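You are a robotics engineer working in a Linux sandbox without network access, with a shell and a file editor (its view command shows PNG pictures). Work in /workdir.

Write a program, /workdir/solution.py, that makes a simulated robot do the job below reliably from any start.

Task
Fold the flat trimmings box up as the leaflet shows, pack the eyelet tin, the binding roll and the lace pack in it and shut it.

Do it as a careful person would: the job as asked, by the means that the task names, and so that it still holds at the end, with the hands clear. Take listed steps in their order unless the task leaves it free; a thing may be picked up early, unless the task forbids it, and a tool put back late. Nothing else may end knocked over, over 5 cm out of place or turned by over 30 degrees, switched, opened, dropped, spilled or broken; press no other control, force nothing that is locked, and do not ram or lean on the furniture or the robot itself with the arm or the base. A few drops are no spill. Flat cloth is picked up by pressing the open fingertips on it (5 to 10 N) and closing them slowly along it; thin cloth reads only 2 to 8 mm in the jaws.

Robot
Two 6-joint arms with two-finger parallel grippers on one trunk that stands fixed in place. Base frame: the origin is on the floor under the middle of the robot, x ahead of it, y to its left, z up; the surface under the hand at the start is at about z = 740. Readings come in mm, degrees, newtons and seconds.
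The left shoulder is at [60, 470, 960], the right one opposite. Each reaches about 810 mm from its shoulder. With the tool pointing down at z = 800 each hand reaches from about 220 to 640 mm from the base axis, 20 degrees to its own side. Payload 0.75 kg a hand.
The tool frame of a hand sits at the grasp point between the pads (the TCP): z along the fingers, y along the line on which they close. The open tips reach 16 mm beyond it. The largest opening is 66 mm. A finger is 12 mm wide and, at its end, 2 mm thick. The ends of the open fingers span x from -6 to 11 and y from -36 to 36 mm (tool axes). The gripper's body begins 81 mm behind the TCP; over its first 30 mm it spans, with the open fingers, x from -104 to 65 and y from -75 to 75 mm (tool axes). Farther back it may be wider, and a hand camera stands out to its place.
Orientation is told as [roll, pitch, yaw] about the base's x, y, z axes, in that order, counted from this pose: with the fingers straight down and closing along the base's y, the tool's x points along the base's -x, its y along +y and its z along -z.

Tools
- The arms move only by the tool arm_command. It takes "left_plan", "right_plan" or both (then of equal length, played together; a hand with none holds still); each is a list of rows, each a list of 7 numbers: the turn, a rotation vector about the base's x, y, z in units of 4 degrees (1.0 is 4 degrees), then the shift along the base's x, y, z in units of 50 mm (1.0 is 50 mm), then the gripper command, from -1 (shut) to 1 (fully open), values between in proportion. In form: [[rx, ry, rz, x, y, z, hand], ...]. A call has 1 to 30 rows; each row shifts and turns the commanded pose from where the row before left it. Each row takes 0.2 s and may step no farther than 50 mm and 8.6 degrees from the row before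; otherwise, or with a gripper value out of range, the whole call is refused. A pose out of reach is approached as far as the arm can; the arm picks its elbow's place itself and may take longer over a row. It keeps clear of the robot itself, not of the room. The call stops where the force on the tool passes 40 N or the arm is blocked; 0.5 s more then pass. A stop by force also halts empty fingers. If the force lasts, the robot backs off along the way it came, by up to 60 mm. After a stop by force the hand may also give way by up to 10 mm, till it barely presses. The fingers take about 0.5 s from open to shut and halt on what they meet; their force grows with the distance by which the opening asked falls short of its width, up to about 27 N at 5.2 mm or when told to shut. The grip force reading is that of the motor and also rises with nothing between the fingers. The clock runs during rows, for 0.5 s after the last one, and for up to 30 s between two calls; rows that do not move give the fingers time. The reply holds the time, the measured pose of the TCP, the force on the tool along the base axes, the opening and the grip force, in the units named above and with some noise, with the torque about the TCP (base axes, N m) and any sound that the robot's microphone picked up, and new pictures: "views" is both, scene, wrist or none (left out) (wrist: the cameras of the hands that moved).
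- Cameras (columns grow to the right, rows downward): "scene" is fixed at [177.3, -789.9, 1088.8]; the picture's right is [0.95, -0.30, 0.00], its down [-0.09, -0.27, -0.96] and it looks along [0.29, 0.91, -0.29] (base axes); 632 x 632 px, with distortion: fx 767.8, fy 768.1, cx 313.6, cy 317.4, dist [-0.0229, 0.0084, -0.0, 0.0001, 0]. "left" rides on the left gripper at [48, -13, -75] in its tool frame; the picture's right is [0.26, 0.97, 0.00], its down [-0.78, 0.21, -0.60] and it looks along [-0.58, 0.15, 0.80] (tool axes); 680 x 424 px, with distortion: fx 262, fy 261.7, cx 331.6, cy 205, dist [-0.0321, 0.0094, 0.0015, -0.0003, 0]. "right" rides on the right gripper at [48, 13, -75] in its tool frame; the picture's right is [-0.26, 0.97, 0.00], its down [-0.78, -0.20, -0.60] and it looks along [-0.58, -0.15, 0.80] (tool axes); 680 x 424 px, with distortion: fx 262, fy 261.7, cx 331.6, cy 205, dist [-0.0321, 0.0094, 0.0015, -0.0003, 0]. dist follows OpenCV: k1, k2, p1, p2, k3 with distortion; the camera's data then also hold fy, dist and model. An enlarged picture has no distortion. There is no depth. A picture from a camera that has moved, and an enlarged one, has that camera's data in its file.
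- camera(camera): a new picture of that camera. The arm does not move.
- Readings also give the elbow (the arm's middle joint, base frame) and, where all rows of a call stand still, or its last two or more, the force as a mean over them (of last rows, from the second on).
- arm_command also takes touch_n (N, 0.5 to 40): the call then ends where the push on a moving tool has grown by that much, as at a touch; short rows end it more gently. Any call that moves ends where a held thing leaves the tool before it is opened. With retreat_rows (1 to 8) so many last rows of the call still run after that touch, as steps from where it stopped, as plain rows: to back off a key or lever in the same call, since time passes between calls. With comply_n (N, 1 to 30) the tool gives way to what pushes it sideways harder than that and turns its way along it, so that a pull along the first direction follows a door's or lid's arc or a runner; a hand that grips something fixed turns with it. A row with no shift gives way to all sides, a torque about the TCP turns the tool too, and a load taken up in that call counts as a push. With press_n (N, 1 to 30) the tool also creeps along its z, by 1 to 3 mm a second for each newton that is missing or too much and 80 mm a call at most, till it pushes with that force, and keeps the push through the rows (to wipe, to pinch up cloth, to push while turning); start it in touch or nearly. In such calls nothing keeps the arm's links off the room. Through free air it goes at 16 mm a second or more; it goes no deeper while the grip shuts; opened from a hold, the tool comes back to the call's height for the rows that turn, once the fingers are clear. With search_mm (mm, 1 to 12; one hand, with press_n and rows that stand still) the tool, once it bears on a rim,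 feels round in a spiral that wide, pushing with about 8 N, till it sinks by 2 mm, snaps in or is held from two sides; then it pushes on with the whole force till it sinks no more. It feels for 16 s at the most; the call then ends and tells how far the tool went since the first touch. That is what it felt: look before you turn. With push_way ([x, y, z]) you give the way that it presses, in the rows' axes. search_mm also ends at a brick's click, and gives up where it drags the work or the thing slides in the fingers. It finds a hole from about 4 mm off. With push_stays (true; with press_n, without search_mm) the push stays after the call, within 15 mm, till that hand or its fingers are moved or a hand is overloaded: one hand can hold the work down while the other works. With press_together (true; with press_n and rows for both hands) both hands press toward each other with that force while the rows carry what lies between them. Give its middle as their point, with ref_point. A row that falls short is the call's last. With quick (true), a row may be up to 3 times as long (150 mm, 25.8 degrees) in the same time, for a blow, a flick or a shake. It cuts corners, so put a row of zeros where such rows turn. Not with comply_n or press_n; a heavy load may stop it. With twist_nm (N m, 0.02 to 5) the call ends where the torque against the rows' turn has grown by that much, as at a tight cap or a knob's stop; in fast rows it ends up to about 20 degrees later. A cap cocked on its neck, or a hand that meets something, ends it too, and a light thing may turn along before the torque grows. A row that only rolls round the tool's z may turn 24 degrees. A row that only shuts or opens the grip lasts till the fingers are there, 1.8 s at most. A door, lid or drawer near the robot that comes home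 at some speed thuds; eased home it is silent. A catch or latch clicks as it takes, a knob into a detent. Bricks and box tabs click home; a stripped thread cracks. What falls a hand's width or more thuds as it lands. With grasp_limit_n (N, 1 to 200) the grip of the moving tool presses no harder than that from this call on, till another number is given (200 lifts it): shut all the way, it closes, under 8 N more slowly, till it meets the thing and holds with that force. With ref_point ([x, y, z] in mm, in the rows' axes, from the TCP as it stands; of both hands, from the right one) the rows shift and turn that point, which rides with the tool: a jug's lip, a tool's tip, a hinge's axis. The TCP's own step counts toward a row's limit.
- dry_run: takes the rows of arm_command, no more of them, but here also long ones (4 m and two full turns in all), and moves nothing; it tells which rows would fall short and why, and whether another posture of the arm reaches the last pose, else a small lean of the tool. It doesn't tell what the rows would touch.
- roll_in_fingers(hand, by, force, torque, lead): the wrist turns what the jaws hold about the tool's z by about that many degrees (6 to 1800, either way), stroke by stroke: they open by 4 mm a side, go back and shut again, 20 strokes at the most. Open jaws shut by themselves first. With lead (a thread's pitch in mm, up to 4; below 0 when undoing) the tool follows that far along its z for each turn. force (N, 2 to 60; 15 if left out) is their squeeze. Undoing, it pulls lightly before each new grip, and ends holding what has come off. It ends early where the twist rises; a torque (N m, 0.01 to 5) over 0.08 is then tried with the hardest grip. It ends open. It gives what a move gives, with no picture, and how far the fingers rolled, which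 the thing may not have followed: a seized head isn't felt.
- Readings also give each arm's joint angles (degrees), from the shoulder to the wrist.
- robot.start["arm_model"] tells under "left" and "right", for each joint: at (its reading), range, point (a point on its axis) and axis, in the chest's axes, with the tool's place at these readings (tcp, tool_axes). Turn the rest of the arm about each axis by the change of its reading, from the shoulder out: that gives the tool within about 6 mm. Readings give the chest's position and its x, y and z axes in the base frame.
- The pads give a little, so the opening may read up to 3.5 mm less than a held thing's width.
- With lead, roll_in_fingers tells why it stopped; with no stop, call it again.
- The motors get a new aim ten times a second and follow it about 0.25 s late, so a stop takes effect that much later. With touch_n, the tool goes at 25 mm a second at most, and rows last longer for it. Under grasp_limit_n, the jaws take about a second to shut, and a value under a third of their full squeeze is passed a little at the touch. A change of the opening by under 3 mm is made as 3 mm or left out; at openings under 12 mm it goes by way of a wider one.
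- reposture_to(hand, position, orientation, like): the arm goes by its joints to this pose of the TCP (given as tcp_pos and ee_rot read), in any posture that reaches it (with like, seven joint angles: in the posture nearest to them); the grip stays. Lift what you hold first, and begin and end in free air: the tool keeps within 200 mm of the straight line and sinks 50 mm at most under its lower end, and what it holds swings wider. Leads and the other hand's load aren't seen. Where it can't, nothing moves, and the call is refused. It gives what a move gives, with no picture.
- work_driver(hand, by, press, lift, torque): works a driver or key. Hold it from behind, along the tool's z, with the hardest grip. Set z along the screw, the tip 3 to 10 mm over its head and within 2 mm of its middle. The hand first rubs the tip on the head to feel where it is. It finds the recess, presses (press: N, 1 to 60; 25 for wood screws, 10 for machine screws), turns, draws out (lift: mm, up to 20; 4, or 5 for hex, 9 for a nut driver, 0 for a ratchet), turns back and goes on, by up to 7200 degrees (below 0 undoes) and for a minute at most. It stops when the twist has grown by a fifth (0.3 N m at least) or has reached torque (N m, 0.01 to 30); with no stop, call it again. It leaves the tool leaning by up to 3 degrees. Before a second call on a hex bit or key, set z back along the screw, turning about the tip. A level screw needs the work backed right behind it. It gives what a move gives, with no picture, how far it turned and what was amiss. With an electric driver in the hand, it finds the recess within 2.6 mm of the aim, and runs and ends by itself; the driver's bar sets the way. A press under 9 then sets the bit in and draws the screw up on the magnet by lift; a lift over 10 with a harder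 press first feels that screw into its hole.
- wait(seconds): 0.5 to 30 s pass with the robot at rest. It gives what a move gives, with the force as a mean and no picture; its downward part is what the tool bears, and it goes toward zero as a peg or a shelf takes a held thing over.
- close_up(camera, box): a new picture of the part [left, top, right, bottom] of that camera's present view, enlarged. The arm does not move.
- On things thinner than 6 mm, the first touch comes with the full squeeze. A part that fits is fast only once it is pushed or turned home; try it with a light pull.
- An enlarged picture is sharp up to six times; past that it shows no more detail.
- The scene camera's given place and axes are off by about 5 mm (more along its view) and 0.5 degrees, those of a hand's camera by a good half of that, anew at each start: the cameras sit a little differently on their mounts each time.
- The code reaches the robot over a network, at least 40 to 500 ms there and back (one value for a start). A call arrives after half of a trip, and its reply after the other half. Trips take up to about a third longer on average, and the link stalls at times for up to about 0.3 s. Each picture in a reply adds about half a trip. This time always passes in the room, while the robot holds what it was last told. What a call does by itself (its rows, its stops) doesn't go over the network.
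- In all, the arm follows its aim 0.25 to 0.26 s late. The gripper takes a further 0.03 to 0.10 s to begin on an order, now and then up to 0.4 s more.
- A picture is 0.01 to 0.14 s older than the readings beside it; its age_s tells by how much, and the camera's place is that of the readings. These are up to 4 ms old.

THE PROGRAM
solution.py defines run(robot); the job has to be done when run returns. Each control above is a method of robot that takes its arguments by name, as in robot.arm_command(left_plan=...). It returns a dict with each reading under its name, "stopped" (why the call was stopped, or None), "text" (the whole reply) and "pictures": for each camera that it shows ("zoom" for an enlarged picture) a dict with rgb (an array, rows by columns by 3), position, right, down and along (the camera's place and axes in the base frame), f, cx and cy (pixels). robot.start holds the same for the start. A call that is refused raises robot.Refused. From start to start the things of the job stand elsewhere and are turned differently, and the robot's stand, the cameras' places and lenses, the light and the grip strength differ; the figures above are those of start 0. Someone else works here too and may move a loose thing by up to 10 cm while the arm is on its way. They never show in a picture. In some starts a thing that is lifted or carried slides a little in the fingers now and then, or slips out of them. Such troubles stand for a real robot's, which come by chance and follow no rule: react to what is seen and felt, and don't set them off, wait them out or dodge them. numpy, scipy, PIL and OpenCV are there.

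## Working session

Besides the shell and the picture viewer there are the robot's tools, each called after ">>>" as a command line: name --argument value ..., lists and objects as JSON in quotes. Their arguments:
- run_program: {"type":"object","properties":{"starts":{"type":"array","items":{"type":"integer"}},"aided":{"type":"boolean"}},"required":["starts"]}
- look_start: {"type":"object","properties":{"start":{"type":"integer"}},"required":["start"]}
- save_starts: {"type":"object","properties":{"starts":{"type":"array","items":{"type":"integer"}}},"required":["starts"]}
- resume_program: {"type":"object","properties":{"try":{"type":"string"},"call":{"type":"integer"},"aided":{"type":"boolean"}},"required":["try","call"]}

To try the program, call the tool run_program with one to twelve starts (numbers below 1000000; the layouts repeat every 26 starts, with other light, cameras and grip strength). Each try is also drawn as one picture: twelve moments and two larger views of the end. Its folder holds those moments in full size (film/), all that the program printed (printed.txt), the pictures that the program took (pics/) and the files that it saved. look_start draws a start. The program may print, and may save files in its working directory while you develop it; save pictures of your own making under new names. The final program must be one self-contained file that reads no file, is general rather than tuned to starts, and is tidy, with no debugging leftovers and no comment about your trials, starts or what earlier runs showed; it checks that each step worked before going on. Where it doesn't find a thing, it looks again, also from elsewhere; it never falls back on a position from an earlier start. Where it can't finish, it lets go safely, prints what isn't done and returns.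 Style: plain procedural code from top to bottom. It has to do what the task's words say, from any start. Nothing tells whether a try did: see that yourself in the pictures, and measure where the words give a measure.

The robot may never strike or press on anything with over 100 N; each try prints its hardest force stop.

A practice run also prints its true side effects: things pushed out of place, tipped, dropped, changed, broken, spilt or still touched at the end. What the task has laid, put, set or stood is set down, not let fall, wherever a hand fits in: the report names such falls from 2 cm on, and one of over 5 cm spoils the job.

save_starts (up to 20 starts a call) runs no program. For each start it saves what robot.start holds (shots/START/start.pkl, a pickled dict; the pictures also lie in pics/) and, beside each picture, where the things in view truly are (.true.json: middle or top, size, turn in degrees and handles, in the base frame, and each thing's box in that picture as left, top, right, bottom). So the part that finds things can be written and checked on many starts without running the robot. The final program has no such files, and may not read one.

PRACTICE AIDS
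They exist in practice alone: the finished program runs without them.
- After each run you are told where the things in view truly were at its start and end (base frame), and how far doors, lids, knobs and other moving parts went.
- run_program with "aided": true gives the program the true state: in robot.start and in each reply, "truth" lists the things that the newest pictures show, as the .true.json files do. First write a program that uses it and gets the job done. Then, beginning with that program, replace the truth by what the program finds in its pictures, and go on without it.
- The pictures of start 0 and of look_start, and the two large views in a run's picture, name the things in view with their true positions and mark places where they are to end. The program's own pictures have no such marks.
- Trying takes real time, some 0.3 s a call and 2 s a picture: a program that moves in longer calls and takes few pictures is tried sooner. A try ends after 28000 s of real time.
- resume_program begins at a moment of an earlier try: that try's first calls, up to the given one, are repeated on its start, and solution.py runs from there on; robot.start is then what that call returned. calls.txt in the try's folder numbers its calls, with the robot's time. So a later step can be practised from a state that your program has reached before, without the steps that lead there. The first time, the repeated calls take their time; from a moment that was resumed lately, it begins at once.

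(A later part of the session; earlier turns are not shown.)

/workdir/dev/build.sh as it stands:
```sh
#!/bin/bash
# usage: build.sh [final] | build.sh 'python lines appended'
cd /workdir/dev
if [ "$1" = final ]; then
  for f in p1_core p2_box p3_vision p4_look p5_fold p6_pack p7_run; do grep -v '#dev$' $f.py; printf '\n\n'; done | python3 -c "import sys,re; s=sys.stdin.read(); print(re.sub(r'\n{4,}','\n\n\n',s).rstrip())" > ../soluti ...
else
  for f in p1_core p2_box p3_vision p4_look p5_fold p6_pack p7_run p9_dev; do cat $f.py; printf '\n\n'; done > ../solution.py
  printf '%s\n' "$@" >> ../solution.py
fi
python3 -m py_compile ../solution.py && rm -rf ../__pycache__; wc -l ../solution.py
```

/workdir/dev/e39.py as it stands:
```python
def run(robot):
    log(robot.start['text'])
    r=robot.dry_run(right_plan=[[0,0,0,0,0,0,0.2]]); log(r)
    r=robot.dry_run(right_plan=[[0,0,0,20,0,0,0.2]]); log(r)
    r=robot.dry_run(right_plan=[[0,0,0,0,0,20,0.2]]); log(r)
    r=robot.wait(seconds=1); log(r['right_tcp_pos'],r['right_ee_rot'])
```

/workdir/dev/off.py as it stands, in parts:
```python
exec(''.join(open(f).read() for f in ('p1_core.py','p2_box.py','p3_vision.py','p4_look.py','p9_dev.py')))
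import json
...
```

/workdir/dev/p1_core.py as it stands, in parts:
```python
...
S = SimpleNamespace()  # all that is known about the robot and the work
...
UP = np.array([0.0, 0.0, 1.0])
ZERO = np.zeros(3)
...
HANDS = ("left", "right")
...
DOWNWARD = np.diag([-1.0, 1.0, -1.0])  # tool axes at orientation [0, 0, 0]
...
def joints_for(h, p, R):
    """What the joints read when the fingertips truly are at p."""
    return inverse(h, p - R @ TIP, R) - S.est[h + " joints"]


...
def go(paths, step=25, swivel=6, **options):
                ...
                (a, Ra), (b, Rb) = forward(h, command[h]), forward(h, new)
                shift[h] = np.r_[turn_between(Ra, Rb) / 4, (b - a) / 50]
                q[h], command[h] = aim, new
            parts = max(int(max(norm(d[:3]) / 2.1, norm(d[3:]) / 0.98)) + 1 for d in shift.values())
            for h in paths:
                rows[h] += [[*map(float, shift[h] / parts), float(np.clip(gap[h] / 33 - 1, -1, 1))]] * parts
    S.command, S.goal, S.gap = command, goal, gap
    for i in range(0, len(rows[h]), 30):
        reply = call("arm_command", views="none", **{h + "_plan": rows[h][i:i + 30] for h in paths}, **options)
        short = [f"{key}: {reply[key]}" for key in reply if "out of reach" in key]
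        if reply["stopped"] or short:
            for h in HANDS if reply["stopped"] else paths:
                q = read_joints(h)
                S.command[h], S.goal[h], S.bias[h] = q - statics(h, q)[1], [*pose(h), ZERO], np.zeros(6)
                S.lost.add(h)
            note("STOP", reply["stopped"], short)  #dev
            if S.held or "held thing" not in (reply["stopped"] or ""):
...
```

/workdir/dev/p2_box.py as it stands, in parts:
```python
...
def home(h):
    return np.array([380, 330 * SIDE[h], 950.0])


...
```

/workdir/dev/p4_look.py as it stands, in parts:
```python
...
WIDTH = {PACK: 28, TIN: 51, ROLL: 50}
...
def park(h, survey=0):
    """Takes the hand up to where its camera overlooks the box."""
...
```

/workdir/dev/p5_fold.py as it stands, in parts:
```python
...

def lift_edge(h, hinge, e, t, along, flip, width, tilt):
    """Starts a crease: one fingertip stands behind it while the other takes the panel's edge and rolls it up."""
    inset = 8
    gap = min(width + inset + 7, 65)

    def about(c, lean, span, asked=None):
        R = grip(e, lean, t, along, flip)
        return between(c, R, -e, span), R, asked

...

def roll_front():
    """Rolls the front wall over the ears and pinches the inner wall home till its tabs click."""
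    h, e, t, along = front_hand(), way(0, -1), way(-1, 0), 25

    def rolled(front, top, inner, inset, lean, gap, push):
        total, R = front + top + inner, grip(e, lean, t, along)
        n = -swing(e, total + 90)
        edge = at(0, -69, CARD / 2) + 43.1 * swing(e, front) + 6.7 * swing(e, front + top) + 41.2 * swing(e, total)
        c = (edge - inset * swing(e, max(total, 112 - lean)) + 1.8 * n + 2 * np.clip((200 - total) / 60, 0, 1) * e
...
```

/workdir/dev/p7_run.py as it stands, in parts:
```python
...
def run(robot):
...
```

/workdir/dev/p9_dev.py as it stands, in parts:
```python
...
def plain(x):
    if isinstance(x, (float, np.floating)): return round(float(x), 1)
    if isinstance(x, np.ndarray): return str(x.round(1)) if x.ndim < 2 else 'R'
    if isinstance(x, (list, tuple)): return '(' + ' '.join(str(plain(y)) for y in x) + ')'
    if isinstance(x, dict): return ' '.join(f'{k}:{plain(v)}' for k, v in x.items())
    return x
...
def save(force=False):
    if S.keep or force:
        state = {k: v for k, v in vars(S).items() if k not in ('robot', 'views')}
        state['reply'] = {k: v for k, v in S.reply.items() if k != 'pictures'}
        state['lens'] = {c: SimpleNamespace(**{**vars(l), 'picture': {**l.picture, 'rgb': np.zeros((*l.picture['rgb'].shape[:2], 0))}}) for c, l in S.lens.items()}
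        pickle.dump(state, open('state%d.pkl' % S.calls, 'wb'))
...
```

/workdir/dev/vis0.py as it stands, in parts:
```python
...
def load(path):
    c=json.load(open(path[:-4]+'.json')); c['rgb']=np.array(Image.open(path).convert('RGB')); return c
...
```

```bash
cd /workdir; python3 -c "
from PIL import Image
import glob
fs=sorted(glob.glob('runs/002_start0/pics/*zoom.png'))
W=Image.new('RGB',(4*400,3*400))
for i,f in enumerate(fs): W.paste(Image.open(f).resize((400,400)),(i%4*400,i//4*400))
W.save('/tmp/m.png')
"
```

```text
(no output)
```

View /tmp/m.png

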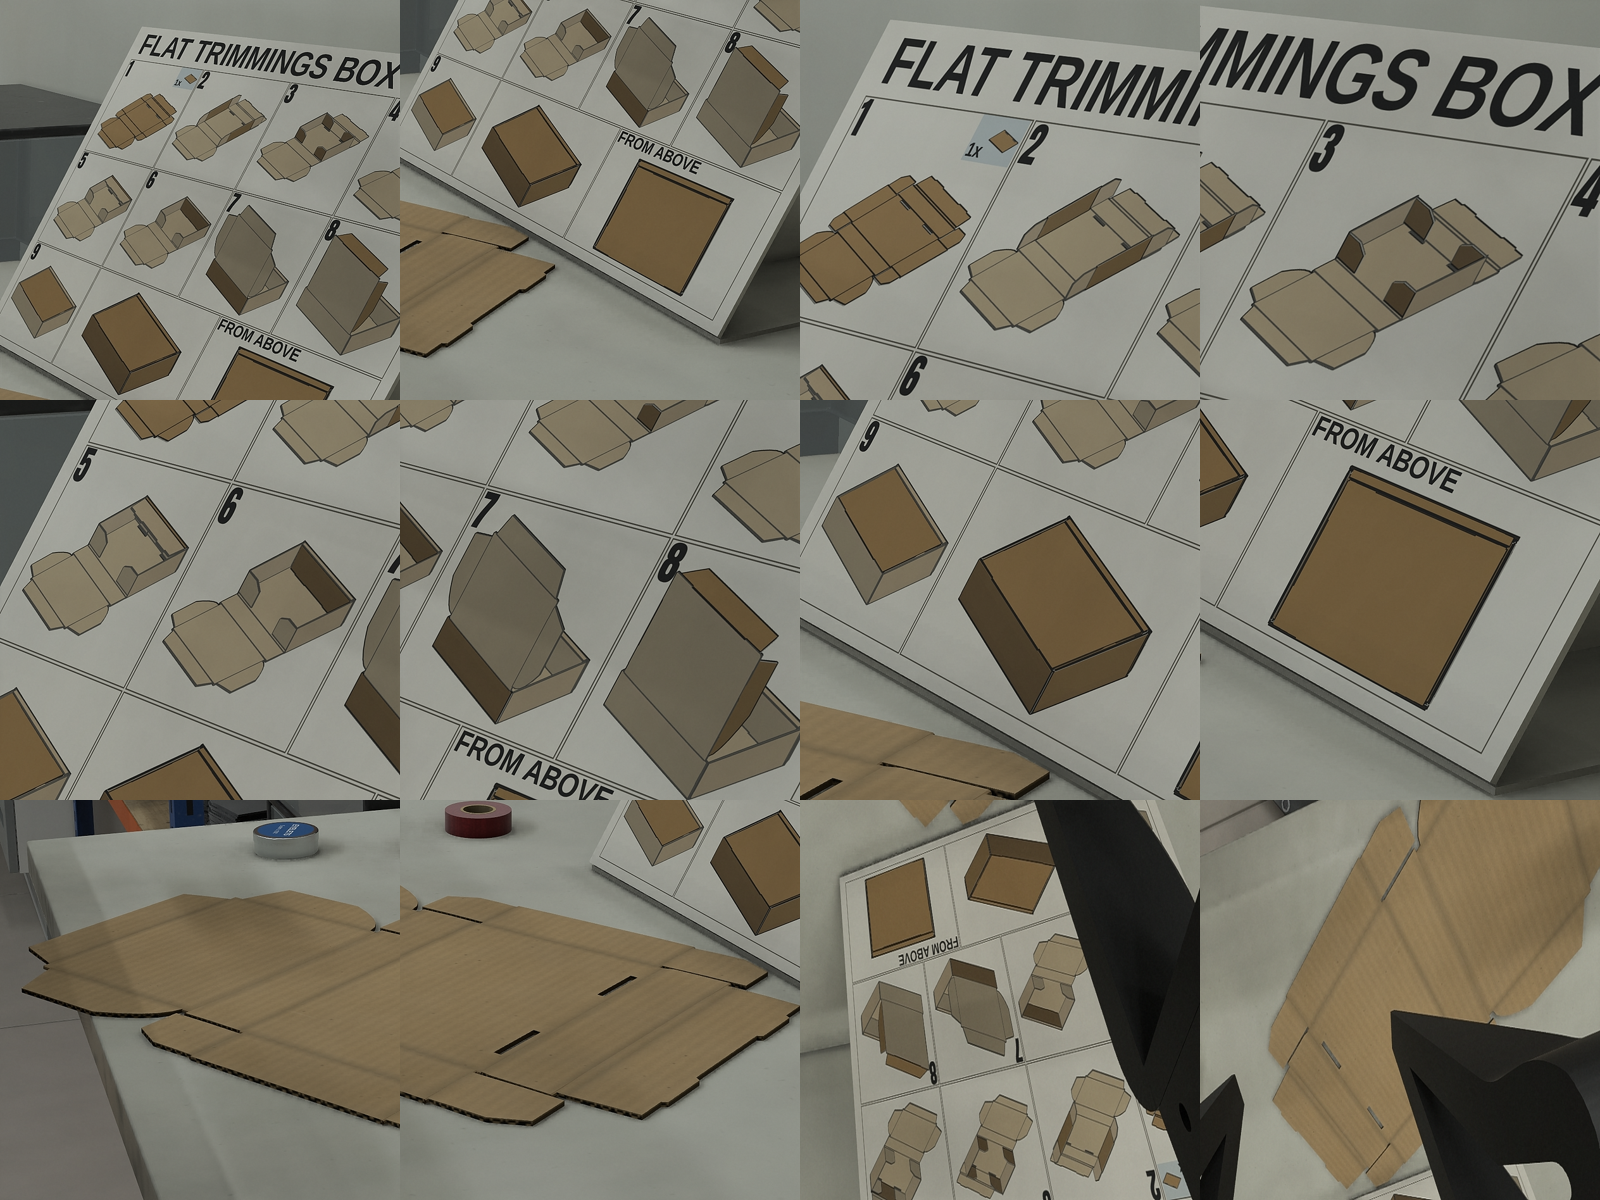

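```bash
cd /workdir/dev; ls ../shots/15 ../shots/15/pics; python3 - <<'E'
import json,glob
t=json.load(open(sorted(glob.glob('/workdir/shots/15/pics/*scene*.true.json'))[0]))
for x in (t if isinstance(t,list) else t.get('things',t)): print(x)
E
ls /tmp/est*; cat t17.py t18.py
```

```text
../shots/15:
pics
start.pkl

../shots/15/pics:
000_left.json
000_left.png
000_left.true.json
000_right.json
000_right.png
000_right.true.json
000_scene.json
000_scene.png
000_scene.true.json
{'name': 'flat trimmings box', 'centre': [474.0, -16.0, 741.0], 'size': [183.0, 138.0, 3.0], 'yaw': -10.0, 'tilt': 0, 'foot_top_z': [740.0, 743.0], 'box': [222, 313, 337, 362]}
{'name': 'eyelet tin', 'centre': [379.0, 342.0, 748.0], 'size': [51.0, 51.0, 17.0], 'yaw': -113.0, 'tilt': 0, 'foot_top_z': [740.0, 757.0], 'box': [291, 456, 331, 493]}
{'name': 'flat trimmings box inside', 'top': [475.0, -15.0, 743.0], 'size': [156.0, 101.0], 'yaw': -10.0}
{'name': 'binding roll', 'centre': [629.0, 287.0, 748.0], 'size': [52.0, 49.0, 16.0], 'yaw': 77.0, 'tilt': 0, 'foot_top_z': [740.0, 756.0], 'box': [122, 417, 161, 451]}
{'name': 'lace pack', 'centre': [426.0, -299.0, 748.0], 'size': [90.0, 28.0, 17.0], 'yaw': 54.0, 'tilt': 0, 'foot_top_z': [740.0, 757.0], 'box': [303, 262, 337, 283]}
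{'name': 'flat trimmings box lid flap', 'centre': [517.0, 238.0, 741.0], 'handles': [[519.0, 247.0, 741.0]], 'moves': 'turns', 'axis': [0.99, -0.17, 0.0], 'pivot': [514.0, 221.0, 741.0], 'now': 0.0, 'shut_open': [90.0, 0.0], 'box': [179, 404, 282, 437]}
{'name': 'flat trimmings box left lid wing', 'centre': [402.0, 177.0, 741.0], 'handles': [[393.0, 189.0, 741.0]], 'moves': 'turns', 'axis': [0.17, 0.99, 0.0], 'pivot': [418.0, 172.0, 741.0], 'now': 0.0, 'shut_open': [90.0, 0.0], 'box': [288, 377, 323, 421]}
{'name': 'flat trimmings box left front ear', 'centre': [348.0, -89.0, 741.0], 'handles': [[353.0, -111.0, 741.0]], 'moves': 'turns', 'axis': [-0.99, 0.17, 0.0], 'pivot': [351.0, -62.0, 741.0], 'now': -0.0, 'shut_open': [90.0, 0.0], 'box': [338, 312, 361, 327]}
{'name': 'flat trimmings box lid', 'centre': [504.0, 158.0, 741.0], 'moves': 'turns', 'axis': [0.99, -0.17, 0.0], 'pivot': [493.0, 94.0, 741.0], 'now': 0.0, 'shut_open': [90.0, 0.0], 'box': [179, 360, 310, 423]}
{'name': 'flat trimmings box left side', 'centre': [363.0, 2.0, 741.0], 'moves': 'turns', 'axis': [0.17, 0.99, 0.0], 'pivot': [384.0, -1.0, 741.0], 'now': 0.0, 'shut_open': [90.0, 0.0], 'box': [319, 325, 358, 365]}
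{'name': 'flat trimmings box front wall', 'centre': [459.0, -106.0, 741.0], 'moves': 'turns', 'axis': [-0.99, 0.17, 0.0], 'pivot': [463.0, -84.0, 741.0], 'now': -0.0, 'shut_open': [90.0, 0.0], 'box': [250, 304, 342, 324]}
{'name': 'flat trimmings box wall top', 'centre': [455.0, -130.0, 741.0], 'moves': 'turns', 'axis': [-0.99, 0.17, 0.0], 'pivot': [456.0, -127.0, 741.0], 'now': -0.0, 'shut_open': [90.0, 0.0], 'box': [259, 302, 341, 313]}
{'name': 'flat trimmings box inner wall', 'centre': [451.0, -154.0, 741.0], 'handles': [[449.0, -167.0, 741.0]], 'moves': 'turns', 'axis': [-0.99, 0.17, 0.0], 'pivot': [455.0, -134.0, 741.0], 'now': 0.0, 'shut_open': [90.0, 0.0], 'box': [260, 295, 344, 313]}
{'name': 'flat trimmings box left back ear', 'centre': [378.0, 91.0, 741.0], 'handles': [[390.0, 108.0, 741.0]], 'moves': 'turns', 'axis': [0.99, -0.17, 0.0], 'pivot': [373.0, 67.0, 741.0], 'now': 0.0, 'shut_open': [90.0, 0.0], 'box': [313, 361, 341, 380]}
{'name': 'flat trimmings box back wall', 'centre': [489.0, 73.0, 741.0], 'moves': 'turns', 'axis': [0.99, -0.17, 0.0], 'pivot': [486.0, 52.0, 741.0], 'now': -0.0, 'shut_open': [90.0, 0.0], 'box': [212, 348, 318, 376]}
{'name': 'flat trimmings box right lid wing', 'centre': [606.0, 143.0, 741.0], 'handles': [[618.0, 151.0, 741.0]], 'moves': 'turns', 'axis': [-0.17, -0.99, 0.0], 'pivot': [589.0, 143.0, 741.0], 'now': 0.0, 'shut_open': [90.0, 0.0], 'box': [165, 361, 212, 401]}
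/tmp/est11.pkl
/tmp/est14.pkl
/tmp/est15.pkl
/tmp/est2.pkl
/tmp/est3.pkl
/tmp/est8.pkl
/tmp/estb11.pkl
/tmp/estb14.pkl
/tmp/estb15.pkl
/tmp/estb2.pkl
/tmp/estb3.pkl
/tmp/estb8.pkl
exec(open('off.py').read())
np.set_printoptions(precision=2)
import sys
for i in (2,3,8,11,14,15):
    st=fresh(i); shots,S.truth=pickle.load(open(f'../runs/084_start{i}/shots.pkl','rb')); t=time.time()
    views=[study(s['camera'],s) for s in shots]; old=pickle.load(open(f'/tmp/est{i}.pkl','rb'))
    C={h:find_tip_corners(h,views) for h in HANDS}
    S.est['box']=search_blank([views[8],views[17],views[18]]); S.mirror=1 if abs(S.est['box'][2])<90 else -1
    more=lambda e: np.ravel([own_picture(h,e,TIP_CORNERS)-C[h] for h in HANDS])/0.7
    est=refine(views,S.est,CALIBRATION,(50,40,30,20,12,7,4,3,3),more)
    print(i,'old miss px',more(old)*.7,'new',more(est)*.7); print('    ',old['box']-true_est()['box'],est['box']-true_est()['box'],agreement(views,est)[0],agreement(views,old)[0])
    for k in CALIBRATION: print('   ',k,est[k]) if k!='box' else 0
    pickle.dump(est,open(f'/tmp/estb{i}.pkl','wb'))
exec(open('off.py').read())
np.set_printoptions(precision=1)
for i in (2,3,8,11,14,15):
    st=fresh(i); shots,S.truth=pickle.load(open(f'../runs/084_start{i}/shots.pkl','rb')); S.est=pickle.load(open(f'/tmp/estb{i}.pkl','rb'))
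    views=[study(s['camera'],s) for s in shots]; t=time.time()
    S.front,*S.ends=find_table(views); print(i,S.front,S.ends,round(time.time()-t,1))
    for n in (PACK,TIN,ROLL):
        T=S.truth[n]; out=[]; t=time.time()
        for k,v in enumerate(views):
            S.ratio=0; f=sight(v,n)
            if f is not None: out.append('%d:%.2f(%.0f,%.0f%s)'%(k,S.ratio,*(f[:2]-T['centre'][:2]),',%.0f'%((f[2]-T['yaw']+90)%180-90) if n==PACK else ''))
            elif S.ratio>0.2: out.append('%d:[%.2f]'%(k,S.ratio))
        print('   ',n,round(time.time()-t,1),*out)
```

```bash
cd /workdir/dev; cat > fake.py <<'E'
import sys, json, glob, inspect
exec(''.join(open(f).read()+'\n' for f in ('p1_core.py','p2_box.py','p3_vision.py','p4_look.py','p5_fold.py','p6_pack.py','p7_run.py','p9_dev.py')))
QUIET=len(sys.argv)>2 and sys.argv[2]=='q'
def note(*a):
    if not QUIET or a[0] in ('choose','travel','TROUBLE','GAVE UP','aside'): print(S.calls,S.what if QUIET else '',*[plain(x) for x in a])
    if a[0]=='==': S.what=a[1]
def save(force=False): pass
def report(*a): pass
def call(name,**k):
    S.calls+=1; S.rows+=len(k.get('left_plan',k.get('right_plan',[])))
    if name=='arm_command' and 'roll_front' in stack(): S.clicks=1
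    return {'stopped':None}
def stack():
    f=sys._getframe(); n=[]
    while f: n.append(f.f_code.co_name); f=f.f_back
    return n
def read_joints(h): return joints_for(h,*S.goal[h][:2])
def opening(h):
    n=stack()
    if S.gap[h]>0: return S.gap[h]
    if 'lift_edge' in n: return 45
    if 'pick_up' in n or 'bring' in n:
        f=sys._getframe()
        while 'name' not in f.f_locals: f=f.f_back
        return WIDTH[f.f_locals['name']]-1
    return 3
def overview(survey=0):
    for h in HANDS: park(h,survey)
    S.pics+=3; return []
def see(*a,**k): overview(); S.views=[]
def note_things(v): return S.things
def full_view(c): S.pics+=1
def close_view(*a): S.pics+=1
def fit_views(*a): return True
def sight(v,name,*a): return S.things[name]
def find_everything():
    T={x['name']:x for f in glob.glob(f'../shots/{I}/pics/*.true.json') for x in json.load(open(f))}
    for h in HANDS:
        S.goal[h]=[home(h),DOWNWARD,ZERO]; S.bias[h]=np.zeros(6); S.command[h]=read_joints(h)
    overview()
    b=T['flat trimmings box']; S.est['box']=np.array([*b['centre'][:2],b['yaw']]); S.mirror=1 if abs(b['yaw'])<90 else -1
    S.front=TABLES.get(I,(260,0))[0]; S.ends=[TABLES.get(I,(260,20))[1]+s*430 for s in (-1,1)]
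    S.things={n:np.array([*T[n]['centre'][:2],T[n]['yaw']]) for n in WIDTH if n in T}
    print('=====',I,S.est['box'],S.front,plain(S.things)); overview()
TABLES={}
for I in eval(sys.argv[1]):
    S.calls=S.rows=S.pics=0; S.stage=0; S.what=''; t=time.time()
    run(SimpleNamespace(start={}))
    print('calls',S.calls,'rows',S.rows,'pics',S.pics,'cpu',round(time.time()-t))
E
python3 fake.py '[15]'; python3 t18.py | grep -v '^  '
```

```text
2 214.0 [np.float64(-476.0), np.float64(384.0)] 1.2
3 268.0 [np.float64(-430.0), np.float64(432.0)] 0.8
8 314.0 [np.float64(-330.0), np.float64(528.0)] 0.8
11 264.0 [np.float64(-434.0), np.float64(426.0)] 0.8
14 316.0 [np.float64(-480.0), np.float64(380.0)] 0.7
15 314.0 [np.float64(-478.0), np.float64(384.0)] 0.6Traceback (most recent call last):
  File "/workdir/dev/fake.py", line 48, in <module>
    run(SimpleNamespace(start={}))
    ~~~^^^^^^^^^^^^^^^^^^^^^^^^^^^
  File "<string>", line 1808, in run
  File "/workdir/dev/fake.py", line 37, in find_everything
    T={x['name']:x for f in glob.glob(f'../shots/{I}/pics/*.true.json') for x in json.load(open(f))}
       ~^^^^^^^^
TypeError: string indices must be integers, not 'str'
```

```bash
cd /workdir/dev; sed -i "s/for x in json.load(open(f))}/for x in json.load(open(f))['things']}/; s/^TABLES={}/TABLES={2:(214,-46),3:(268,0),8:(314,100),11:(264,-4),14:(316,-50),15:(314,-47)}/" fake.py; python3 fake.py '[15]'
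```

```text
===== 15 [474. -16. -10.] 314 lace pack:[ 426. -299.   54.] eyelet tin:[ 379.  342. -113.] binding roll:[629. 287.  77.]
4  == move the box
25  == fold the near side up
33  lift right 30 1 table 0.0 level 2.9 edge -1.1 behind 1.8
39  gaps (45 45 45 45 45 45)
41  == fold the near side up
41  hold_for (1 10 -1) (10 25 90)
64  bent near side 3.7 3.7 149.0
69  == fold the far side up
76  lift left 10 1 table -0.0 level 2.9 edge -1.1 behind 1.8
82  gaps (45 45 45 45 45 45)
84  == fold the far side up
84  hold_for (1 30 -1) (-10 -45 90)
108  bent far side 3.7 3.7 149.0
114  == move the box
120  == fold the near back ear in
120  hold_for (-25 35 1) (-10 -45 90)
142  == fold the far back ear in
142  hold_for (20 15 1) (-10 -45 90)
166  == fold the far front ear in
166  ear -25 15 -1 (15 -1)
189  == fold the near front ear in
189  ear -20 15 1 (20 1)
212  == lock the front wall
219  lift right 20 1 table 0.0 level 2.6 edge -3.4 behind -2.9
225  gaps (45 45 45 45 45 45)
227  == lock the front wall
253  pinched 3 1
254  again 3 1 [  0.  -65.7   9. ]
261  == move the box
268  == fold the near wing up
275  lift left 0 1 table 0.0 level 3.3 edge 2.9 behind 9.8
281  gaps (45 45 45 45 45 45)
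283  == fold the near wing up
283  hold_for (1 0 1) (50 210 90)
306  bent near wing 4.0 4.0 163.0
311  == fold the far wing up
318  lift left 0 1 table 0.0 level 3.3 edge 2.9 behind 9.8
324  gaps (45 45 45 45 45 45)
326  == fold the far wing up
326  hold_for (1 20 1) (-15 150 0)
350  bent far wing 4.0 4.0 163.0
355  == fold the flap up
355  choose (left -1 30 -1) 1.0
363  lift left 30 -1 table 0.0 level 3.3 edge 3.2 behind 10.4
369  gaps (45 45 45 45 45 45)
372  == fold the flap up
372  hold_for (1 10 1) (0 155 90)
393  bent flap 3.0 3.0 115.0
399  == move the box
406  == raise the back wall
419  == raise the back wall
428  == pack the lace pack
429  hover lace pack [ 426. -299.   54.] [ 426. -299.   54.] None
435  took lace pack 27 [0. 0. 0.]
443  set lace pack 27 [ 0. -0. -0.]
445  == pack the eyelet tin
446  hover eyelet tin [ 379.  342. -113.] [ 379.  342. -113.] None
452  took eyelet tin 50 [-0.  0. -0.]
460  set eyelet tin 50 [0. 0. 0.]
462  == pack the binding roll
463  hover binding roll [629. 287.  77.] [629. 287.  77.] None
469  took binding roll 49 [ 0. -0. -0.]
477  set binding roll 49 [-0.  0. -0.]
479  == shut the lid
The box is folded, packed and shut.
calls 517 rows 3383 pics 104 cpu 6
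```

```bash
cd /workdir/dev; python3 fake.py 'range(15)' q; ./build.sh
```

```text
===== 0 [456.  21.  35.] 260 lace pack:[ 427. -292.  143.] eyelet tin:[ 456.  381. -119.] binding roll:[ 567.  344. -175.]
pack the binding roll: the left hand can't reach that
452 pack the binding roll TROUBLE the left hand can't reach that
pack the binding roll: the left hand can't reach that
462 pack the binding roll TROUBLE the left hand can't reach that
pack the binding roll: the left hand can't reach that
472 pack the binding roll TROUBLE the left hand can't reach that
pack the binding roll: the left hand can't reach that
482 pack the binding roll TROUBLE the left hand can't reach that
pack the binding roll: the left hand can't reach that
492 pack the binding roll TROUBLE the left hand can't reach that
Stopped: could not pack the binding roll. Not done: packing, shutting.
494 pack the binding roll GAVE UP could not pack the binding roll
calls 494 rows 3175 pics 109 cpu 6
===== 1 [ 468.   48. -175.] 260 lace pack:[ 529. -277.   28.] eyelet tin:[ 398.  343. -143.] binding roll:[ 467.  263. -171.]
2 put the lace pack aside aside lace pack [ 529. -277.   28.] [ 480 -320    0] 65.2
pack the lace pack: the right hand can't reach that
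439 pack the lace pack TROUBLE the right hand can't reach that
pack the lace pack: the right hand can't reach that
449 pack the lace pack TROUBLE the right hand can't reach that
pack the lace pack: the right hand can't reach that
459 pack the lace pack TROUBLE the right hand can't reach that
pack the lace pack: the right hand can't reach that
469 pack the lace pack TROUBLE the right hand can't reach that
pack the lace pack: the right hand can't reach that
479 pack the lace pack TROUBLE the right hand can't reach that
Stopped: could not pack the lace pack. Not done: packing, shutting.
481 pack the lace pack GAVE UP could not pack the lace pack
calls 481 rows 2950 pics 108 cpu 7
===== 2 [368.   9. 159.] 214 lace pack:[ 406. -317. -149.] eyelet tin:[617. 252. -89.] binding roll:[412. 291.  39.]
pack the lace pack: the right hand can't reach that
416 pack the lace pack TROUBLE the right hand can't reach that
pack the lace pack: the right hand can't reach that
426 pack the lace pack TROUBLE the right hand can't reach that
pack the lace pack: the right hand can't reach that
436 pack the lace pack TROUBLE the right hand can't reach that
pack the lace pack: the right hand can't reach that
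446 pack the lace pack TROUBLE the right hand can't reach that
pack the lace pack: the right hand can't reach that
456 pack the lace pack TROUBLE the right hand can't reach that
Stopped: could not pack the lace pack. Not done: packing, shutting.
458 pack the lace pack GAVE UP could not pack the lace pack
calls 458 rows 2866 pics 101 cpu 5
===== 3 [426. -73.   7.] 268 lace pack:[ 424. -354.  -29.] eyelet tin:[518. 302. -46.] binding roll:[ 367.  329. -154.]
pack the binding roll: the left hand can't reach that
452 pack the binding roll TROUBLE the left hand can't reach that
pack the binding roll: the left hand can't reach that
462 pack the binding roll TROUBLE the left hand can't reach that
pack the binding roll: the left hand can't reach that
472 pack the binding roll TROUBLE the left hand can't reach that
pack the binding roll: the left hand can't reach that
482 pack the binding roll TROUBLE the left hand can't reach that
pack the binding roll: the left hand can't reach that
492 pack the binding roll TROUBLE the left hand can't reach that
Stopped: could not pack the binding roll. Not done: packing, shutting.
494 pack the binding roll GAVE UP could not pack the binding roll
calls 494 rows 3118 pics 109 cpu 6
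===== 4 [ 416.  110. -150.] 260 lace pack:[ 410. -364. -176.] eyelet tin:[353. 347. -18.] binding roll:[ 553.  292. -115.]
pack the lace pack: the right hand can't reach that
430 pack the lace pack TROUBLE the right hand can't reach that
pack the lace pack: the right hand can't reach that
440 pack the lace pack TROUBLE the right hand can't reach that
pack the lace pack: the right hand can't reach that
450 pack the lace pack TROUBLE the right hand can't reach that
pack the lace pack: the right hand can't reach that
460 pack the lace pack TROUBLE the right hand can't reach that
pack the lace pack: the right hand can't reach that
470 pack the lace pack TROUBLE the right hand can't reach that
Stopped: could not pack the lace pack. Not done: packing, shutting.
472 pack the lace pack GAVE UP could not pack the lace pack
calls 472 rows 2908 pics 101 cpu 6
===== 5 [ 447.   36. -164.] 260 lace pack:[ 494. -308.   47.] eyelet tin:[424. 238.  51.] binding roll:[542. 286.  19.]
2 put the lace pack aside aside lace pack [ 494. -308.   47.] [ 480 -320    0] 18.4
18 put the eyelet tin aside aside eyelet tin [424. 238.  51.] [435 290   0] 56.0
pack the lace pack: the right hand can't reach that
456 pack the lace pack TROUBLE the right hand can't reach that
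pack the lace pack: the right hand can't reach that
466 pack the lace pack TROUBLE the right hand can't reach that
pack the lace pack: the right hand can't reach that
476 pack the lace pack TROUBLE the right hand can't reach that
pack the lace pack: the right hand can't reach that
486 pack the lace pack TROUBLE the right hand can't reach that
pack the lace pack: the right hand can't reach that
496 pack the lace pack TROUBLE the right hand can't reach that
Stopped: could not pack the lace pack. Not done: packing, shutting.
498 pack the lace pack GAVE UP could not pack the lace pack
calls 498 rows 3046 pics 115 cpu 8
===== 6 [407. 105. 176.] 260 lace pack:[ 448. -272. -165.] eyelet tin:[ 625.  258. -170.] binding roll:[557. 379. -10.]
4 put the lace pack aside aside lace pack [ 448. -272. -165.] [ 450 -290   45] 18.1
pack the lace pack: the right hand can't reach that
439 pack the lace pack TROUBLE the right hand can't reach that
pack the lace pack: the right hand can't reach that
449 pack the lace pack TROUBLE the right hand can't reach that
pack the lace pack: the right hand can't reach that
459 pack the lace pack TROUBLE the right hand can't reach that
pack the lace pack: the right hand can't reach that
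469 pack the lace pack TROUBLE the right hand can't reach that
pack the lace pack: the right hand can't reach that
479 pack the lace pack TROUBLE the right hand can't reach that
Stopped: could not pack the lace pack. Not done: packing, shutting.
481 pack the lace pack GAVE UP could not pack the lace pack
calls 481 rows 3029 pics 108 cpu 8
===== 7 [485. -57.  17.] 260 lace pack:[ 358. -322.  177.] eyelet tin:[415. 290. -12.] binding roll:[636. 310. -97.]
2 put the eyelet tin aside aside eyelet tin [415. 290. -12.] [420 320   0] 30.4
The box is folded, packed and shut.
calls 518 rows 3321 pics 105 cpu 7
===== 8 [ 448.  152. -176.] 314 lace pack:[ 659. -201.   55.] eyelet tin:[513. 417.  45.] binding roll:[417. 370. 169.]
358 fold the flap up choose (right -1 30 -1) 1.0
The box is folded, packed and shut.
calls 521 rows 3448 pics 104 cpu 7
===== 9 [427. 142. 179.] 260 lace pack:[ 460. -325.   -2.] eyelet tin:[509. 352. 152.] binding roll:[628. 211.  14.]
pack the lace pack: the right hand can't reach that
426 pack the lace pack TROUBLE the right hand can't reach that
pack the lace pack: the right hand can't reach that
436 pack the lace pack TROUBLE the right hand can't reach that
pack the lace pack: the right hand can't reach that
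446 pack the lace pack TROUBLE the right hand can't reach that
pack the lace pack: the right hand can't reach that
456 pack the lace pack TROUBLE the right hand can't reach that
pack the lace pack: the right hand can't reach that
466 pack the lace pack TROUBLE the right hand can't reach that
Stopped: could not pack the lace pack. Not done: packing, shutting.
468 pack the lace pack GAVE UP could not pack the lace pack
calls 468 rows 2888 pics 101 cpu 6
===== 10 [ 420.   31. -166.] 260 lace pack:[ 509. -344.  142.] eyelet tin:[458. 246. 118.] binding roll:[609. 140. -27.]
2 put the eyelet tin aside aside eyelet tin [458. 246. 118.] [465 290   0] 44.6
18 put the binding roll aside aside binding roll [609. 140. -27.] [555 245   0] 193.1
pack the lace pack: the right hand can't reach that
454 pack the lace pack TROUBLE the right hand can't reach that
pack the lace pack: the right hand can't reach that
466 pack the lace pack TROUBLE the right hand can't reach that
pack the lace pack: the right hand can't reach that
478 pack the lace pack TROUBLE the right hand can't reach that
pack the lace pack: the right hand can't reach that
490 pack the lace pack TROUBLE the right hand can't reach that
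pack the lace pack: the right hand can't reach that
502 pack the lace pack TROUBLE the right hand can't reach that
Stopped: could not pack the lace pack. Not done: packing, shutting.
505 pack the lace pack GAVE UP could not pack the lace pack
calls 505 rows 3264 pics 115 cpu 7
===== 11 [ 432.   -6. -155.] 264 lace pack:[ 563. -360.  -56.] eyelet tin:[339. 248.  -1.] binding roll:[578. 341. -50.]
pack the lace pack: the right hand can't reach that
426 pack the lace pack TROUBLE the right hand can't reach that
pack the lace pack: the right hand can't reach that
436 pack the lace pack TROUBLE the right hand can't reach that
pack the lace pack: the right hand can't reach that
446 pack the lace pack TROUBLE the right hand can't reach that
pack the lace pack: the right hand can't reach that
456 pack the lace pack TROUBLE the right hand can't reach that
pack the lace pack: the right hand can't reach that
466 pack the lace pack TROUBLE the right hand can't reach that
Stopped: could not pack the lace pack. Not done: packing, shutting.
468 pack the lace pack GAVE UP could not pack the lace pack
calls 468 rows 2927 pics 101 cpu 6
===== 12 [473. -41.  16.] 260 lace pack:[ 640. -329.  112.] eyelet tin:[585. 226.  68.] binding roll:[ 534.  325. -151.]
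pack the binding roll: the left hand can't reach that
453 pack the binding roll TROUBLE the left hand can't reach that
pack the binding roll: the left hand can't reach that
463 pack the binding roll TROUBLE the left hand can't reach that
pack the binding roll: the left hand can't reach that
473 pack the binding roll TROUBLE the left hand can't reach that
pack the binding roll: the left hand can't reach that
483 pack the binding roll TROUBLE the left hand can't reach that
pack the binding roll: the left hand can't reach that
493 pack the binding roll TROUBLE the left hand can't reach that
Stopped: could not pack the binding roll. Not done: packing, shutting.
495 pack the binding roll GAVE UP could not pack the binding roll
calls 495 rows 3150 pics 109 cpu 6
===== 13 [369. -16. -34.] 260 lace pack:[ 440. -303.  158.] eyelet tin:[531. 287.  35.] binding roll:[290. 377. -54.]
4 put the eyelet tin aside aside eyelet tin [531. 287.  35.] [480 335   0] 70.0
pack the binding roll: the left hand can't reach that
474 pack the binding roll TROUBLE the left hand can't reach that
pack the binding roll: the left hand can't reach that
484 pack the binding roll TROUBLE the left hand can't reach that
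pack the binding roll: the left hand can't reach that
494 pack the binding roll TROUBLE the left hand can't reach that
pack the binding roll: the left hand can't reach that
504 pack the binding roll TROUBLE the left hand can't reach that
pack the binding roll: the left hand can't reach that
514 pack the binding roll TROUBLE the left hand can't reach that
Stopped: could not pack the binding roll. Not done: packing, shutting.
516 pack the binding roll GAVE UP could not pack the binding roll
calls 516 rows 3277 pics 116 cpu 6
===== 14 [ 480. -144.   19.] 316 lace pack:[ 572. -345. -153.] eyelet tin:[595. 287. -75.] binding roll:[ 502.  170. -160.]
4 put the binding roll aside aside binding roll [ 502.  170. -160.] [495 275   0] 120.2
368 fold the flap up choose (left -1 30 -1) 0.8
pack the binding roll: the left hand can't reach that
483 pack the binding roll TROUBLE the left hand can't reach that
pack the binding roll: the left hand can't reach that
493 pack the binding roll TROUBLE the left hand can't reach that
pack the binding roll: the left hand can't reach that
503 pack the binding roll TROUBLE the left hand can't reach that
pack the binding roll: the left hand can't reach that
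513 pack the binding roll TROUBLE the left hand can't reach that
pack the binding roll: the left hand can't reach that
523 pack the binding roll TROUBLE the left hand can't reach that
Stopped: could not pack the binding roll. Not done: packing, shutting.
525 pack the binding roll GAVE UP could not pack the binding roll
calls 525 rows 3381 pics 122 cpu 7
1874 ../solution.py
```

>>> run_program --starts '[15]' --aided true

```text
start 15: the program ran to its end; ended at 1282 s after 664 calls; force stops 0; side effects: none; picture: runs/087_start15/film.png
truly, at the start (base frame, mm): flat trimmings box middle [474.0, -16.0, 741.0], turned -10.0 degrees; eyelet tin middle [379.0, 342.0, 748.0], turned -113.0 degrees; flat trimmings box inside top [475.0, -15.0, 743.0], turned -10.0 degrees; binding roll middle [629.0, 287.0, 748.0], turned 77.0 degrees; lace pack middle [426.0, -299.0, 748.0], turned 54.0 degrees; flat trimmings box lid flap middle [517.0, 238.0, 741.0], turned to 0.0 degrees (shut 90.0, open 0.0); flat trimmings box left lid wing middle [402.0, 177.0, 741.0], turned to 0.0 degrees (shut 90.0, open 0.0); flat trimmings box left front ear middle [348.0, -89.0, 741.0], turned to -0.0 degrees (shut 90.0, open 0.0); flat trimmings box lid middle [504.0, 158.0, 741.0], turned to 0.0 degrees (shut 90.0, open 0.0); flat trimmings box left side middle [363.0, 2.0, 741.0], turned to 0.0 degrees (shut 90.0, open 0.0); flat trimmings box front wall middle [459.0, -106.0, 741.0], turned to -0.0 degrees (shut 90.0, open 0.0); flat trimmings box wall top middle [455.0, -130.0, 741.0], turned to -0.0 degrees (shut 90.0, open 0.0); flat trimmings box inner wall middle [451.0, -154.0, 741.0], turned to 0.0 degrees (shut 90.0, open 0.0); flat trimmings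 box left back ear middle [378.0, 91.0, 741.0], turned to 0.0 degrees (shut 90.0, open 0.0); flat trimmings box back wall middle [489.0, 73.0, 741.0], turned to -0.0 degrees (shut 90.0, open 0.0); flat trimmings box right lid wing middle [606.0, 143.0, 741.0], turned to 0.0 degrees (shut 90.0, open 0.0)
truly, at the end (base frame, mm): flat trimmings box middle [406.0, -20.0, 742.0], turned 28.0 degrees; eyelet tin middle [379.0, 342.0, 748.0], turned -113.0 degrees; flat trimmings box inside top [405.0, -18.0, 743.0], turned 28.0 degrees; binding roll middle [629.0, 287.0, 748.0], turned 77.0 degrees; lace pack middle [426.0, -299.0, 748.0], turned 54.0 degrees; flat trimmings box inner wall middle [443.0, -89.0, 795.0], turned to 51.3 degrees (shut 90.0, open 0.0); flat trimmings box left front ear middle [379.0, -110.0, 764.0], turned to 87.9 degrees (shut 90.0, open 0.0); flat trimmings box wall top middle [451.0, -104.0, 779.0], turned to 38.9 degrees (shut 90.0, open 0.0); flat trimmings box left side middle [324.0, -64.0, 763.0], turned to 86.8 degrees (shut 90.0, open 0.0); flat trimmings box front wall middle [445.0, -92.0, 759.0], turned to 52.0 degrees (shut 90.0, open 0.0); flat trimmings box right lid wing middle [411.0, 187.0, 742.0], turned to 0.2 degrees (shut 90.0, open 0.0); flat trimmings box lid flap middle [283.0, 207.0, 742.0], turned to 0.0 degrees (shut 90.0, open 0.0); flat trimmings box left back ear middle [313.0, 8.0, 764.0], turned to 83.4 degrees (shut 90.0, open 0.0); flat trimmings box right front ear middle [497.0, -48.0, 766.0], turned to 83.9 degrees (shut 90.0, open 0.0); flat trimmings box lid middle [322.0, 135.0, 742.0], turned to 0.0 degrees (shut 90.0, open 0.0); flat trimmings box right back ear middle [434.0, 74.0, 765.0], turned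 to 83.4 degrees (shut 90.0, open 0.0)
truly, parts that move: flat trimmings box lid flap turns from 90 (shut) to 0 (open) degrees: 0 at the start, 0 to 0.1 on the way, 0 at the end; flat trimmings box left lid wing turns from 90 (shut) to 0 (open) degrees: 0 at the start, 0 to 0.3 on the way, 0.2 at the end; flat trimmings box left front ear turns from 90 (shut) to 0 (open) degrees: -0 at the start, -29.2 to 151.2 on the way, 87.9 at the end; flat trimmings box lid turns from 90 (shut) to 0 (open) degrees: 0 at the start, -0.3 to 0.2 on the way, 0 at the end; flat trimmings box left side turns from 90 (shut) to 0 (open) degrees: 0 at the start, 0 to 146.9 on the way, 86.8 at the end; flat trimmings box front wall turns from 90 (shut) to 0 (open) degrees: -0 at the start, -0.3 to 90.7 on the way, 52 at the end; flat trimmings box wall top turns from 90 (shut) to 0 (open) degrees: -0 at the start, -0 to 98.5 on the way, 38.9 at the end; flat trimmings box inner wall turns from 90 (shut) to 0 (open) degrees: 0 at the start, -0.5 to 109.5 on the way, 51.3 at the end
Stopped: could not lock the front wall. Not done: the front wall, the lid and back wall, packing, shutting.
```

```bash
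cd /workdir; cat runs/087_start15/log.txt | cut -c1-260
```

```text
45 blank agree 0.86 [474.6 -12.7  -9.4] [0.6 3.3 0.6] 
45 left joints:[-0.5  0.3 -0.4  2.   1.   0.3] right joints:[ 0.  -0.2  0.1  0.9 -0.6  2.7] left camera:[-1.  -0.6  1.2 -0.1  0.1 -0. ] right camera:[-1.4 -0.2  0.9  0.2  0.3 -0.1] scene camera:[-5.2 10.1  1.8 -0.4  0.4  0.1]
45 table 314.0 (-478.0 382.0) lace pack:[ 427.3 -298.2   53.7] eyelet tin:[378.2 346.1 135.3] binding roll:[ 629.1  291.9 -140.3]
48 == move the box
71 doubts (front wall)
71 see () True agree 0.88 [445.2 -11.6  18.7] [-0.8  4.4  0.7] nwg=3/0
71 == move the box
91 doubts (front wall)
91 see () True agree 0.88 [430.7 -11.4  26.5] [-0.3  3.6  0.5] nwg=3
91 == fold the near side up
98 lift right 25 1 table 1.2 level 1.4 edge -0.4 behind 8.8
104 gaps (51.6 51.1 50.6 50.0 49.0 46.3)
109 doubts (front wall)
109 see ('near side', 'near back ear', 'near front ear') True agree 0.85 [431.8 -10.5  26.6] [-0.2  3.5  0.6] ns=19 nwg=3
109 == fold the near side up
109 hold_for (1 10 -1) (30 45 90)
137 bent near side 4.4 11.9 147.0
145 see ('near side', 'near back ear', 'near front ear') True agree 0.92 [432.2  -9.3  26.9] [-0.8  3.7 -0.1] ns=87 nbe=-15 nfe=-13
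145 == fold the far side up
154 lift left 20 1 table 0.1 level 1.9 edge -1.1 behind 5.0
160 gaps (47.9 47.5 41.2 40.7 40.5 40.3)
165 see ('far side', 'far back ear', 'far front ear') True agree 0.88 [430.9  -7.2  27.6] [-0.1  4.8  0.6] ns=86 nbe=-15 nfe=-13 fs=14/0
165 == fold the far side up
165 hold_for (1 35 -1) (-10 -45 90)
193 bent far side 4.6 13.6 147.8
202 see ('far side', 'far back ear', 'far front ear') True agree 0.90 [429.8  -7.8  28. ] [-0.2  4.2 -0. ] ns=87 nbe=-15 nfe=-13 nwg=3 fs=87/0 fbe=-14 ffe=-12/-0
205 == move the box
216 see () True agree 0.89 [409.6 -17.2  30.1] [-0.4  3.8  0.1] wt=-3/0 ns=87 nbe=-15 nfe=-12 nwg=3 fs=87/0 fbe=-14 ffe=-12
216 == fold the near back ear in
216 hold_for (-25 35 1) (-10 -45 90)
231 see ('near back ear',) True agree 0.90 [442.3 -40.6  26.1] [0.3 4.4 0.1] fw=4/1 wt=-3/0 ns=86 nfe=-9 fs=87/0 fbe=-14 ffe=-12
231 == fold the near back ear in
231 hold_for (20 15 1) (-10 -45 90)
256 see ('near back ear',) True agree 0.88 [444.  -44.3  28. ] [-1.   3.7  0. ] fw=3 wt=-3/0 ns=76 nbe=86 nfe=-10 fs=86/0 fbe=-14 ffe=-13
256 == fold the far back ear in
256 hold_for (20 25 1) (-10 -45 90)
284 see ('far back ear',) True agree 0.85 [445.2 -43.3  28.1] [-0.8  3.7  0.1] fw=3 wt=-3/0 ns=76 nbe=85 nfe=-10 nwg=3 fs=75/0 fbe=84 ffe=-13
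284 == fold the far front ear in
284 ear -30 15 -1 (15 -1)
312 see ('far front ear',) True agree 0.89 [445.7 -42.7  28.3] [-0.3  3.3  0.3] fw=3 wt=-3/0 ns=76 nbe=85 nfe=-10 fs=87/0 fbe=84 ffe=82
312 == fold the near front ear in
312 ear -20 15 1 (20 1)
341 see ('near front ear',) True agree 0.88 [447.3 -40.6  28.7] [0.3 3.4 0.7] ns=87 nbe=84 nfe=86 nwg=3 fs=87/0 fbe=84 ffe=82
341 == lock the front wall
344 == move the box
356 see () True agree 0.87 [406.  -15.5  30.4] [0.  3.5 0.4] ns=87 nbe=84 nfe=86 nwg=3 fs=87/0 fbe=84 ffe=82
365 lift right 20 1 table 1.5 level 0.9 edge 0.7 behind 7.9
371 gaps (55.5 54.8 54.1 53.1 44.5 44.5)
376 see () True agree 0.85 [406.3 -17.7  31.7] [0.3 3.3 0.7] wt=12/7 iw=-2/3 ns=87 nbe=84 nfe=86 nwg=3 fs=87/0 fbe=84 ffe=82
376 == lock the front wall
403 pinched 8.4 0
404 again 8.4 0 [  1.3 -65.9  10.4]
405 again 8.4 0 [  2.5 -65.9  10.6]
406 again 8.4 0 [  1.8 -65.9  10.5]
407 again 8.4 0 [  2.  -65.9  10.8]
408 again 8.4 0 [  1.3 -65.9  10.6]
415 see () True agree 0.87 [406.6 -17.2  31.9] [-0.4  2.8 -0.1] fw=50 wt=57/54 iw=62 ns=86 nbe=84 nfe=86 nwg=3 fs=88/0 fbe=84 ffe=82/85
415 == lock the front wall
435 pinched 35.5 0
436 again 34.2 0 [  2.3 -72.5   7.5]
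437 again 33.5 0 [  1.2 -72.8   7.3]
438 again 34.0 0 [  1.8 -71.7   7.8]
439 again 34.1 0 [  2.  -71.7   8.1]
440 again 34.0 0 [  1.9 -71.6   8.5]
441 STOP stopped in row 8 (right hand): the held thing left the tool; the commanded pose is now the measured one ()
452 see () True agree 0.90 [404.4 -17.6  30.8] [ 0.4  3.4 -0.2] fw=50 wt=46/43 iw=49/51 ns=86 nbe=84 nfe=86 fs=84/0 fbe=84 ffe=82
452 == lock the front wall
474 pinched 35.2 0
475 again 34.2 0 [  1.3 -69.8   9.3]
476 again 34.1 0 [  1.3 -69.9   9.5]
477 again 34.2 0 [  1.8 -70.1   9.8]
478 again 33.9 0 [  1.2 -71.4   9.2]
479 again 33.8 0 [  1.7 -71.3   9.1]
480 STOP stopped in row 7 (right hand): the held thing left the tool; the commanded pose is now the measured one ()
482 STOP stopped in row 3 (right hand): the held thing left the tool; the commanded pose is now the measured one ()
492 see () True agree 0.89 [401.1 -15.6  29.9] [ 0.1  3.4 -0.1] fw=45 wt=47/44 iw=48/51 ns=86 nbe=85 nfe=85 fs=85/0 fbe=84 ffe=82
492 == lock the front wall
514 pinched 35.2 0
515 again 33.9 0 [  1.4 -71.8   8.7]
516 again 33.9 0 [  1.6 -72.3   8.7]
517 again 33.9 0 [  1.8 -71.7   8.9]
518 again 33.9 0 [  2.2 -71.3   9.2]
519 again 33.9 0 [  1.7 -71.6   9.5]
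520 STOP stopped in row 8 (right hand): the held thing left the tool; the commanded pose is now the measured one ()
531 see () True agree 0.90 [398.3 -15.6  28.3] [-0.7  3.4  0.3] fw=49 wt=48/42 iw=46/51 ns=86 nbe=84 nfe=86 nwg=3 fs=85/0 fbe=84 ffe=82
531 == lock the front wall
553 pinched 34.5 0
554 again 33.9 0 [  1.2 -70.    9. ]
555 again 33.7 0 [  1.3 -70.6   9.7]
556 again 33.9 0 [  1.7 -70.9  10.1]
557 again 33.7 0 [  2.  -71.9   9.6]
558 again 33.5 0 [  1.8 -72.2   8.9]
559 STOP stopped in row 7 (right hand): the held thing left the tool; the commanded pose is now the measured one ()
570 see () True agree 0.90 [395.3 -15.2  27. ] [-0.7  3.8  0. ] fw=49/52 wt=47/40 iw=46/51 ns=86 nbe=84 nfe=87 fs=84/0 fbe=84 ffe=82
570 == lock the front wall
573 == move the box
586 see () True agree 0.86 [408.2 -15.7  30.2] [0.2 3.3 0.2] fw=49 wt=42 iw=51 ns=86 nbe=84 nfe=86 fs=88/0 fbe=84 ffe=84
608 pinched 34.6 0
609 again 33.5 0 [  1.6 -72.    9.4]
610 again 34.1 0 [  3.2 -71.   10.4]
611 again 33.8 0 [  2.7 -72.4   9.6]
612 again 33.4 0 [  2.2 -73.3   8.4]
613 again 33.2 0 [  1.6 -72.5   7.9]
614 STOP stopped in row 6 (right hand): the held thing left the tool; the commanded pose is now the measured one ()
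625 see () True agree 0.89 [406.7 -16.   29.5] [-0.3  4.   0.5] fw=50 wt=46/40 iw=46/51 ns=86 nbe=84 nfe=86 fs=84/0 fbe=84 ffe=82
625 == lock the front wall
647 pinched 34.9 0
648 again 33.8 0 [  2.2 -71.2   9.3]
649 again 33.8 0 [  1.2 -72.    9.2]
650 again 33.5 0 [  1.6 -71.9  10.1]
651 again 33.7 0 [  1.6 -72.7   9.4]
652 again 33.7 0 [  1.7 -72.2   9.4]
653 STOP stopped in row 8 (right hand): the held thing left the tool; the commanded pose is now the measured one ()
664 see () True agree 0.85 [405.3 -16.1  28.6] [-0.7  3.9  0.6] fw=49/52 wt=47/39 iw=43/51 ns=86 nbe=84 nfe=86 nwg=3 fs=84/0 fbe=84 ffe=82
664 GAVE UP could not lock the front wall
```

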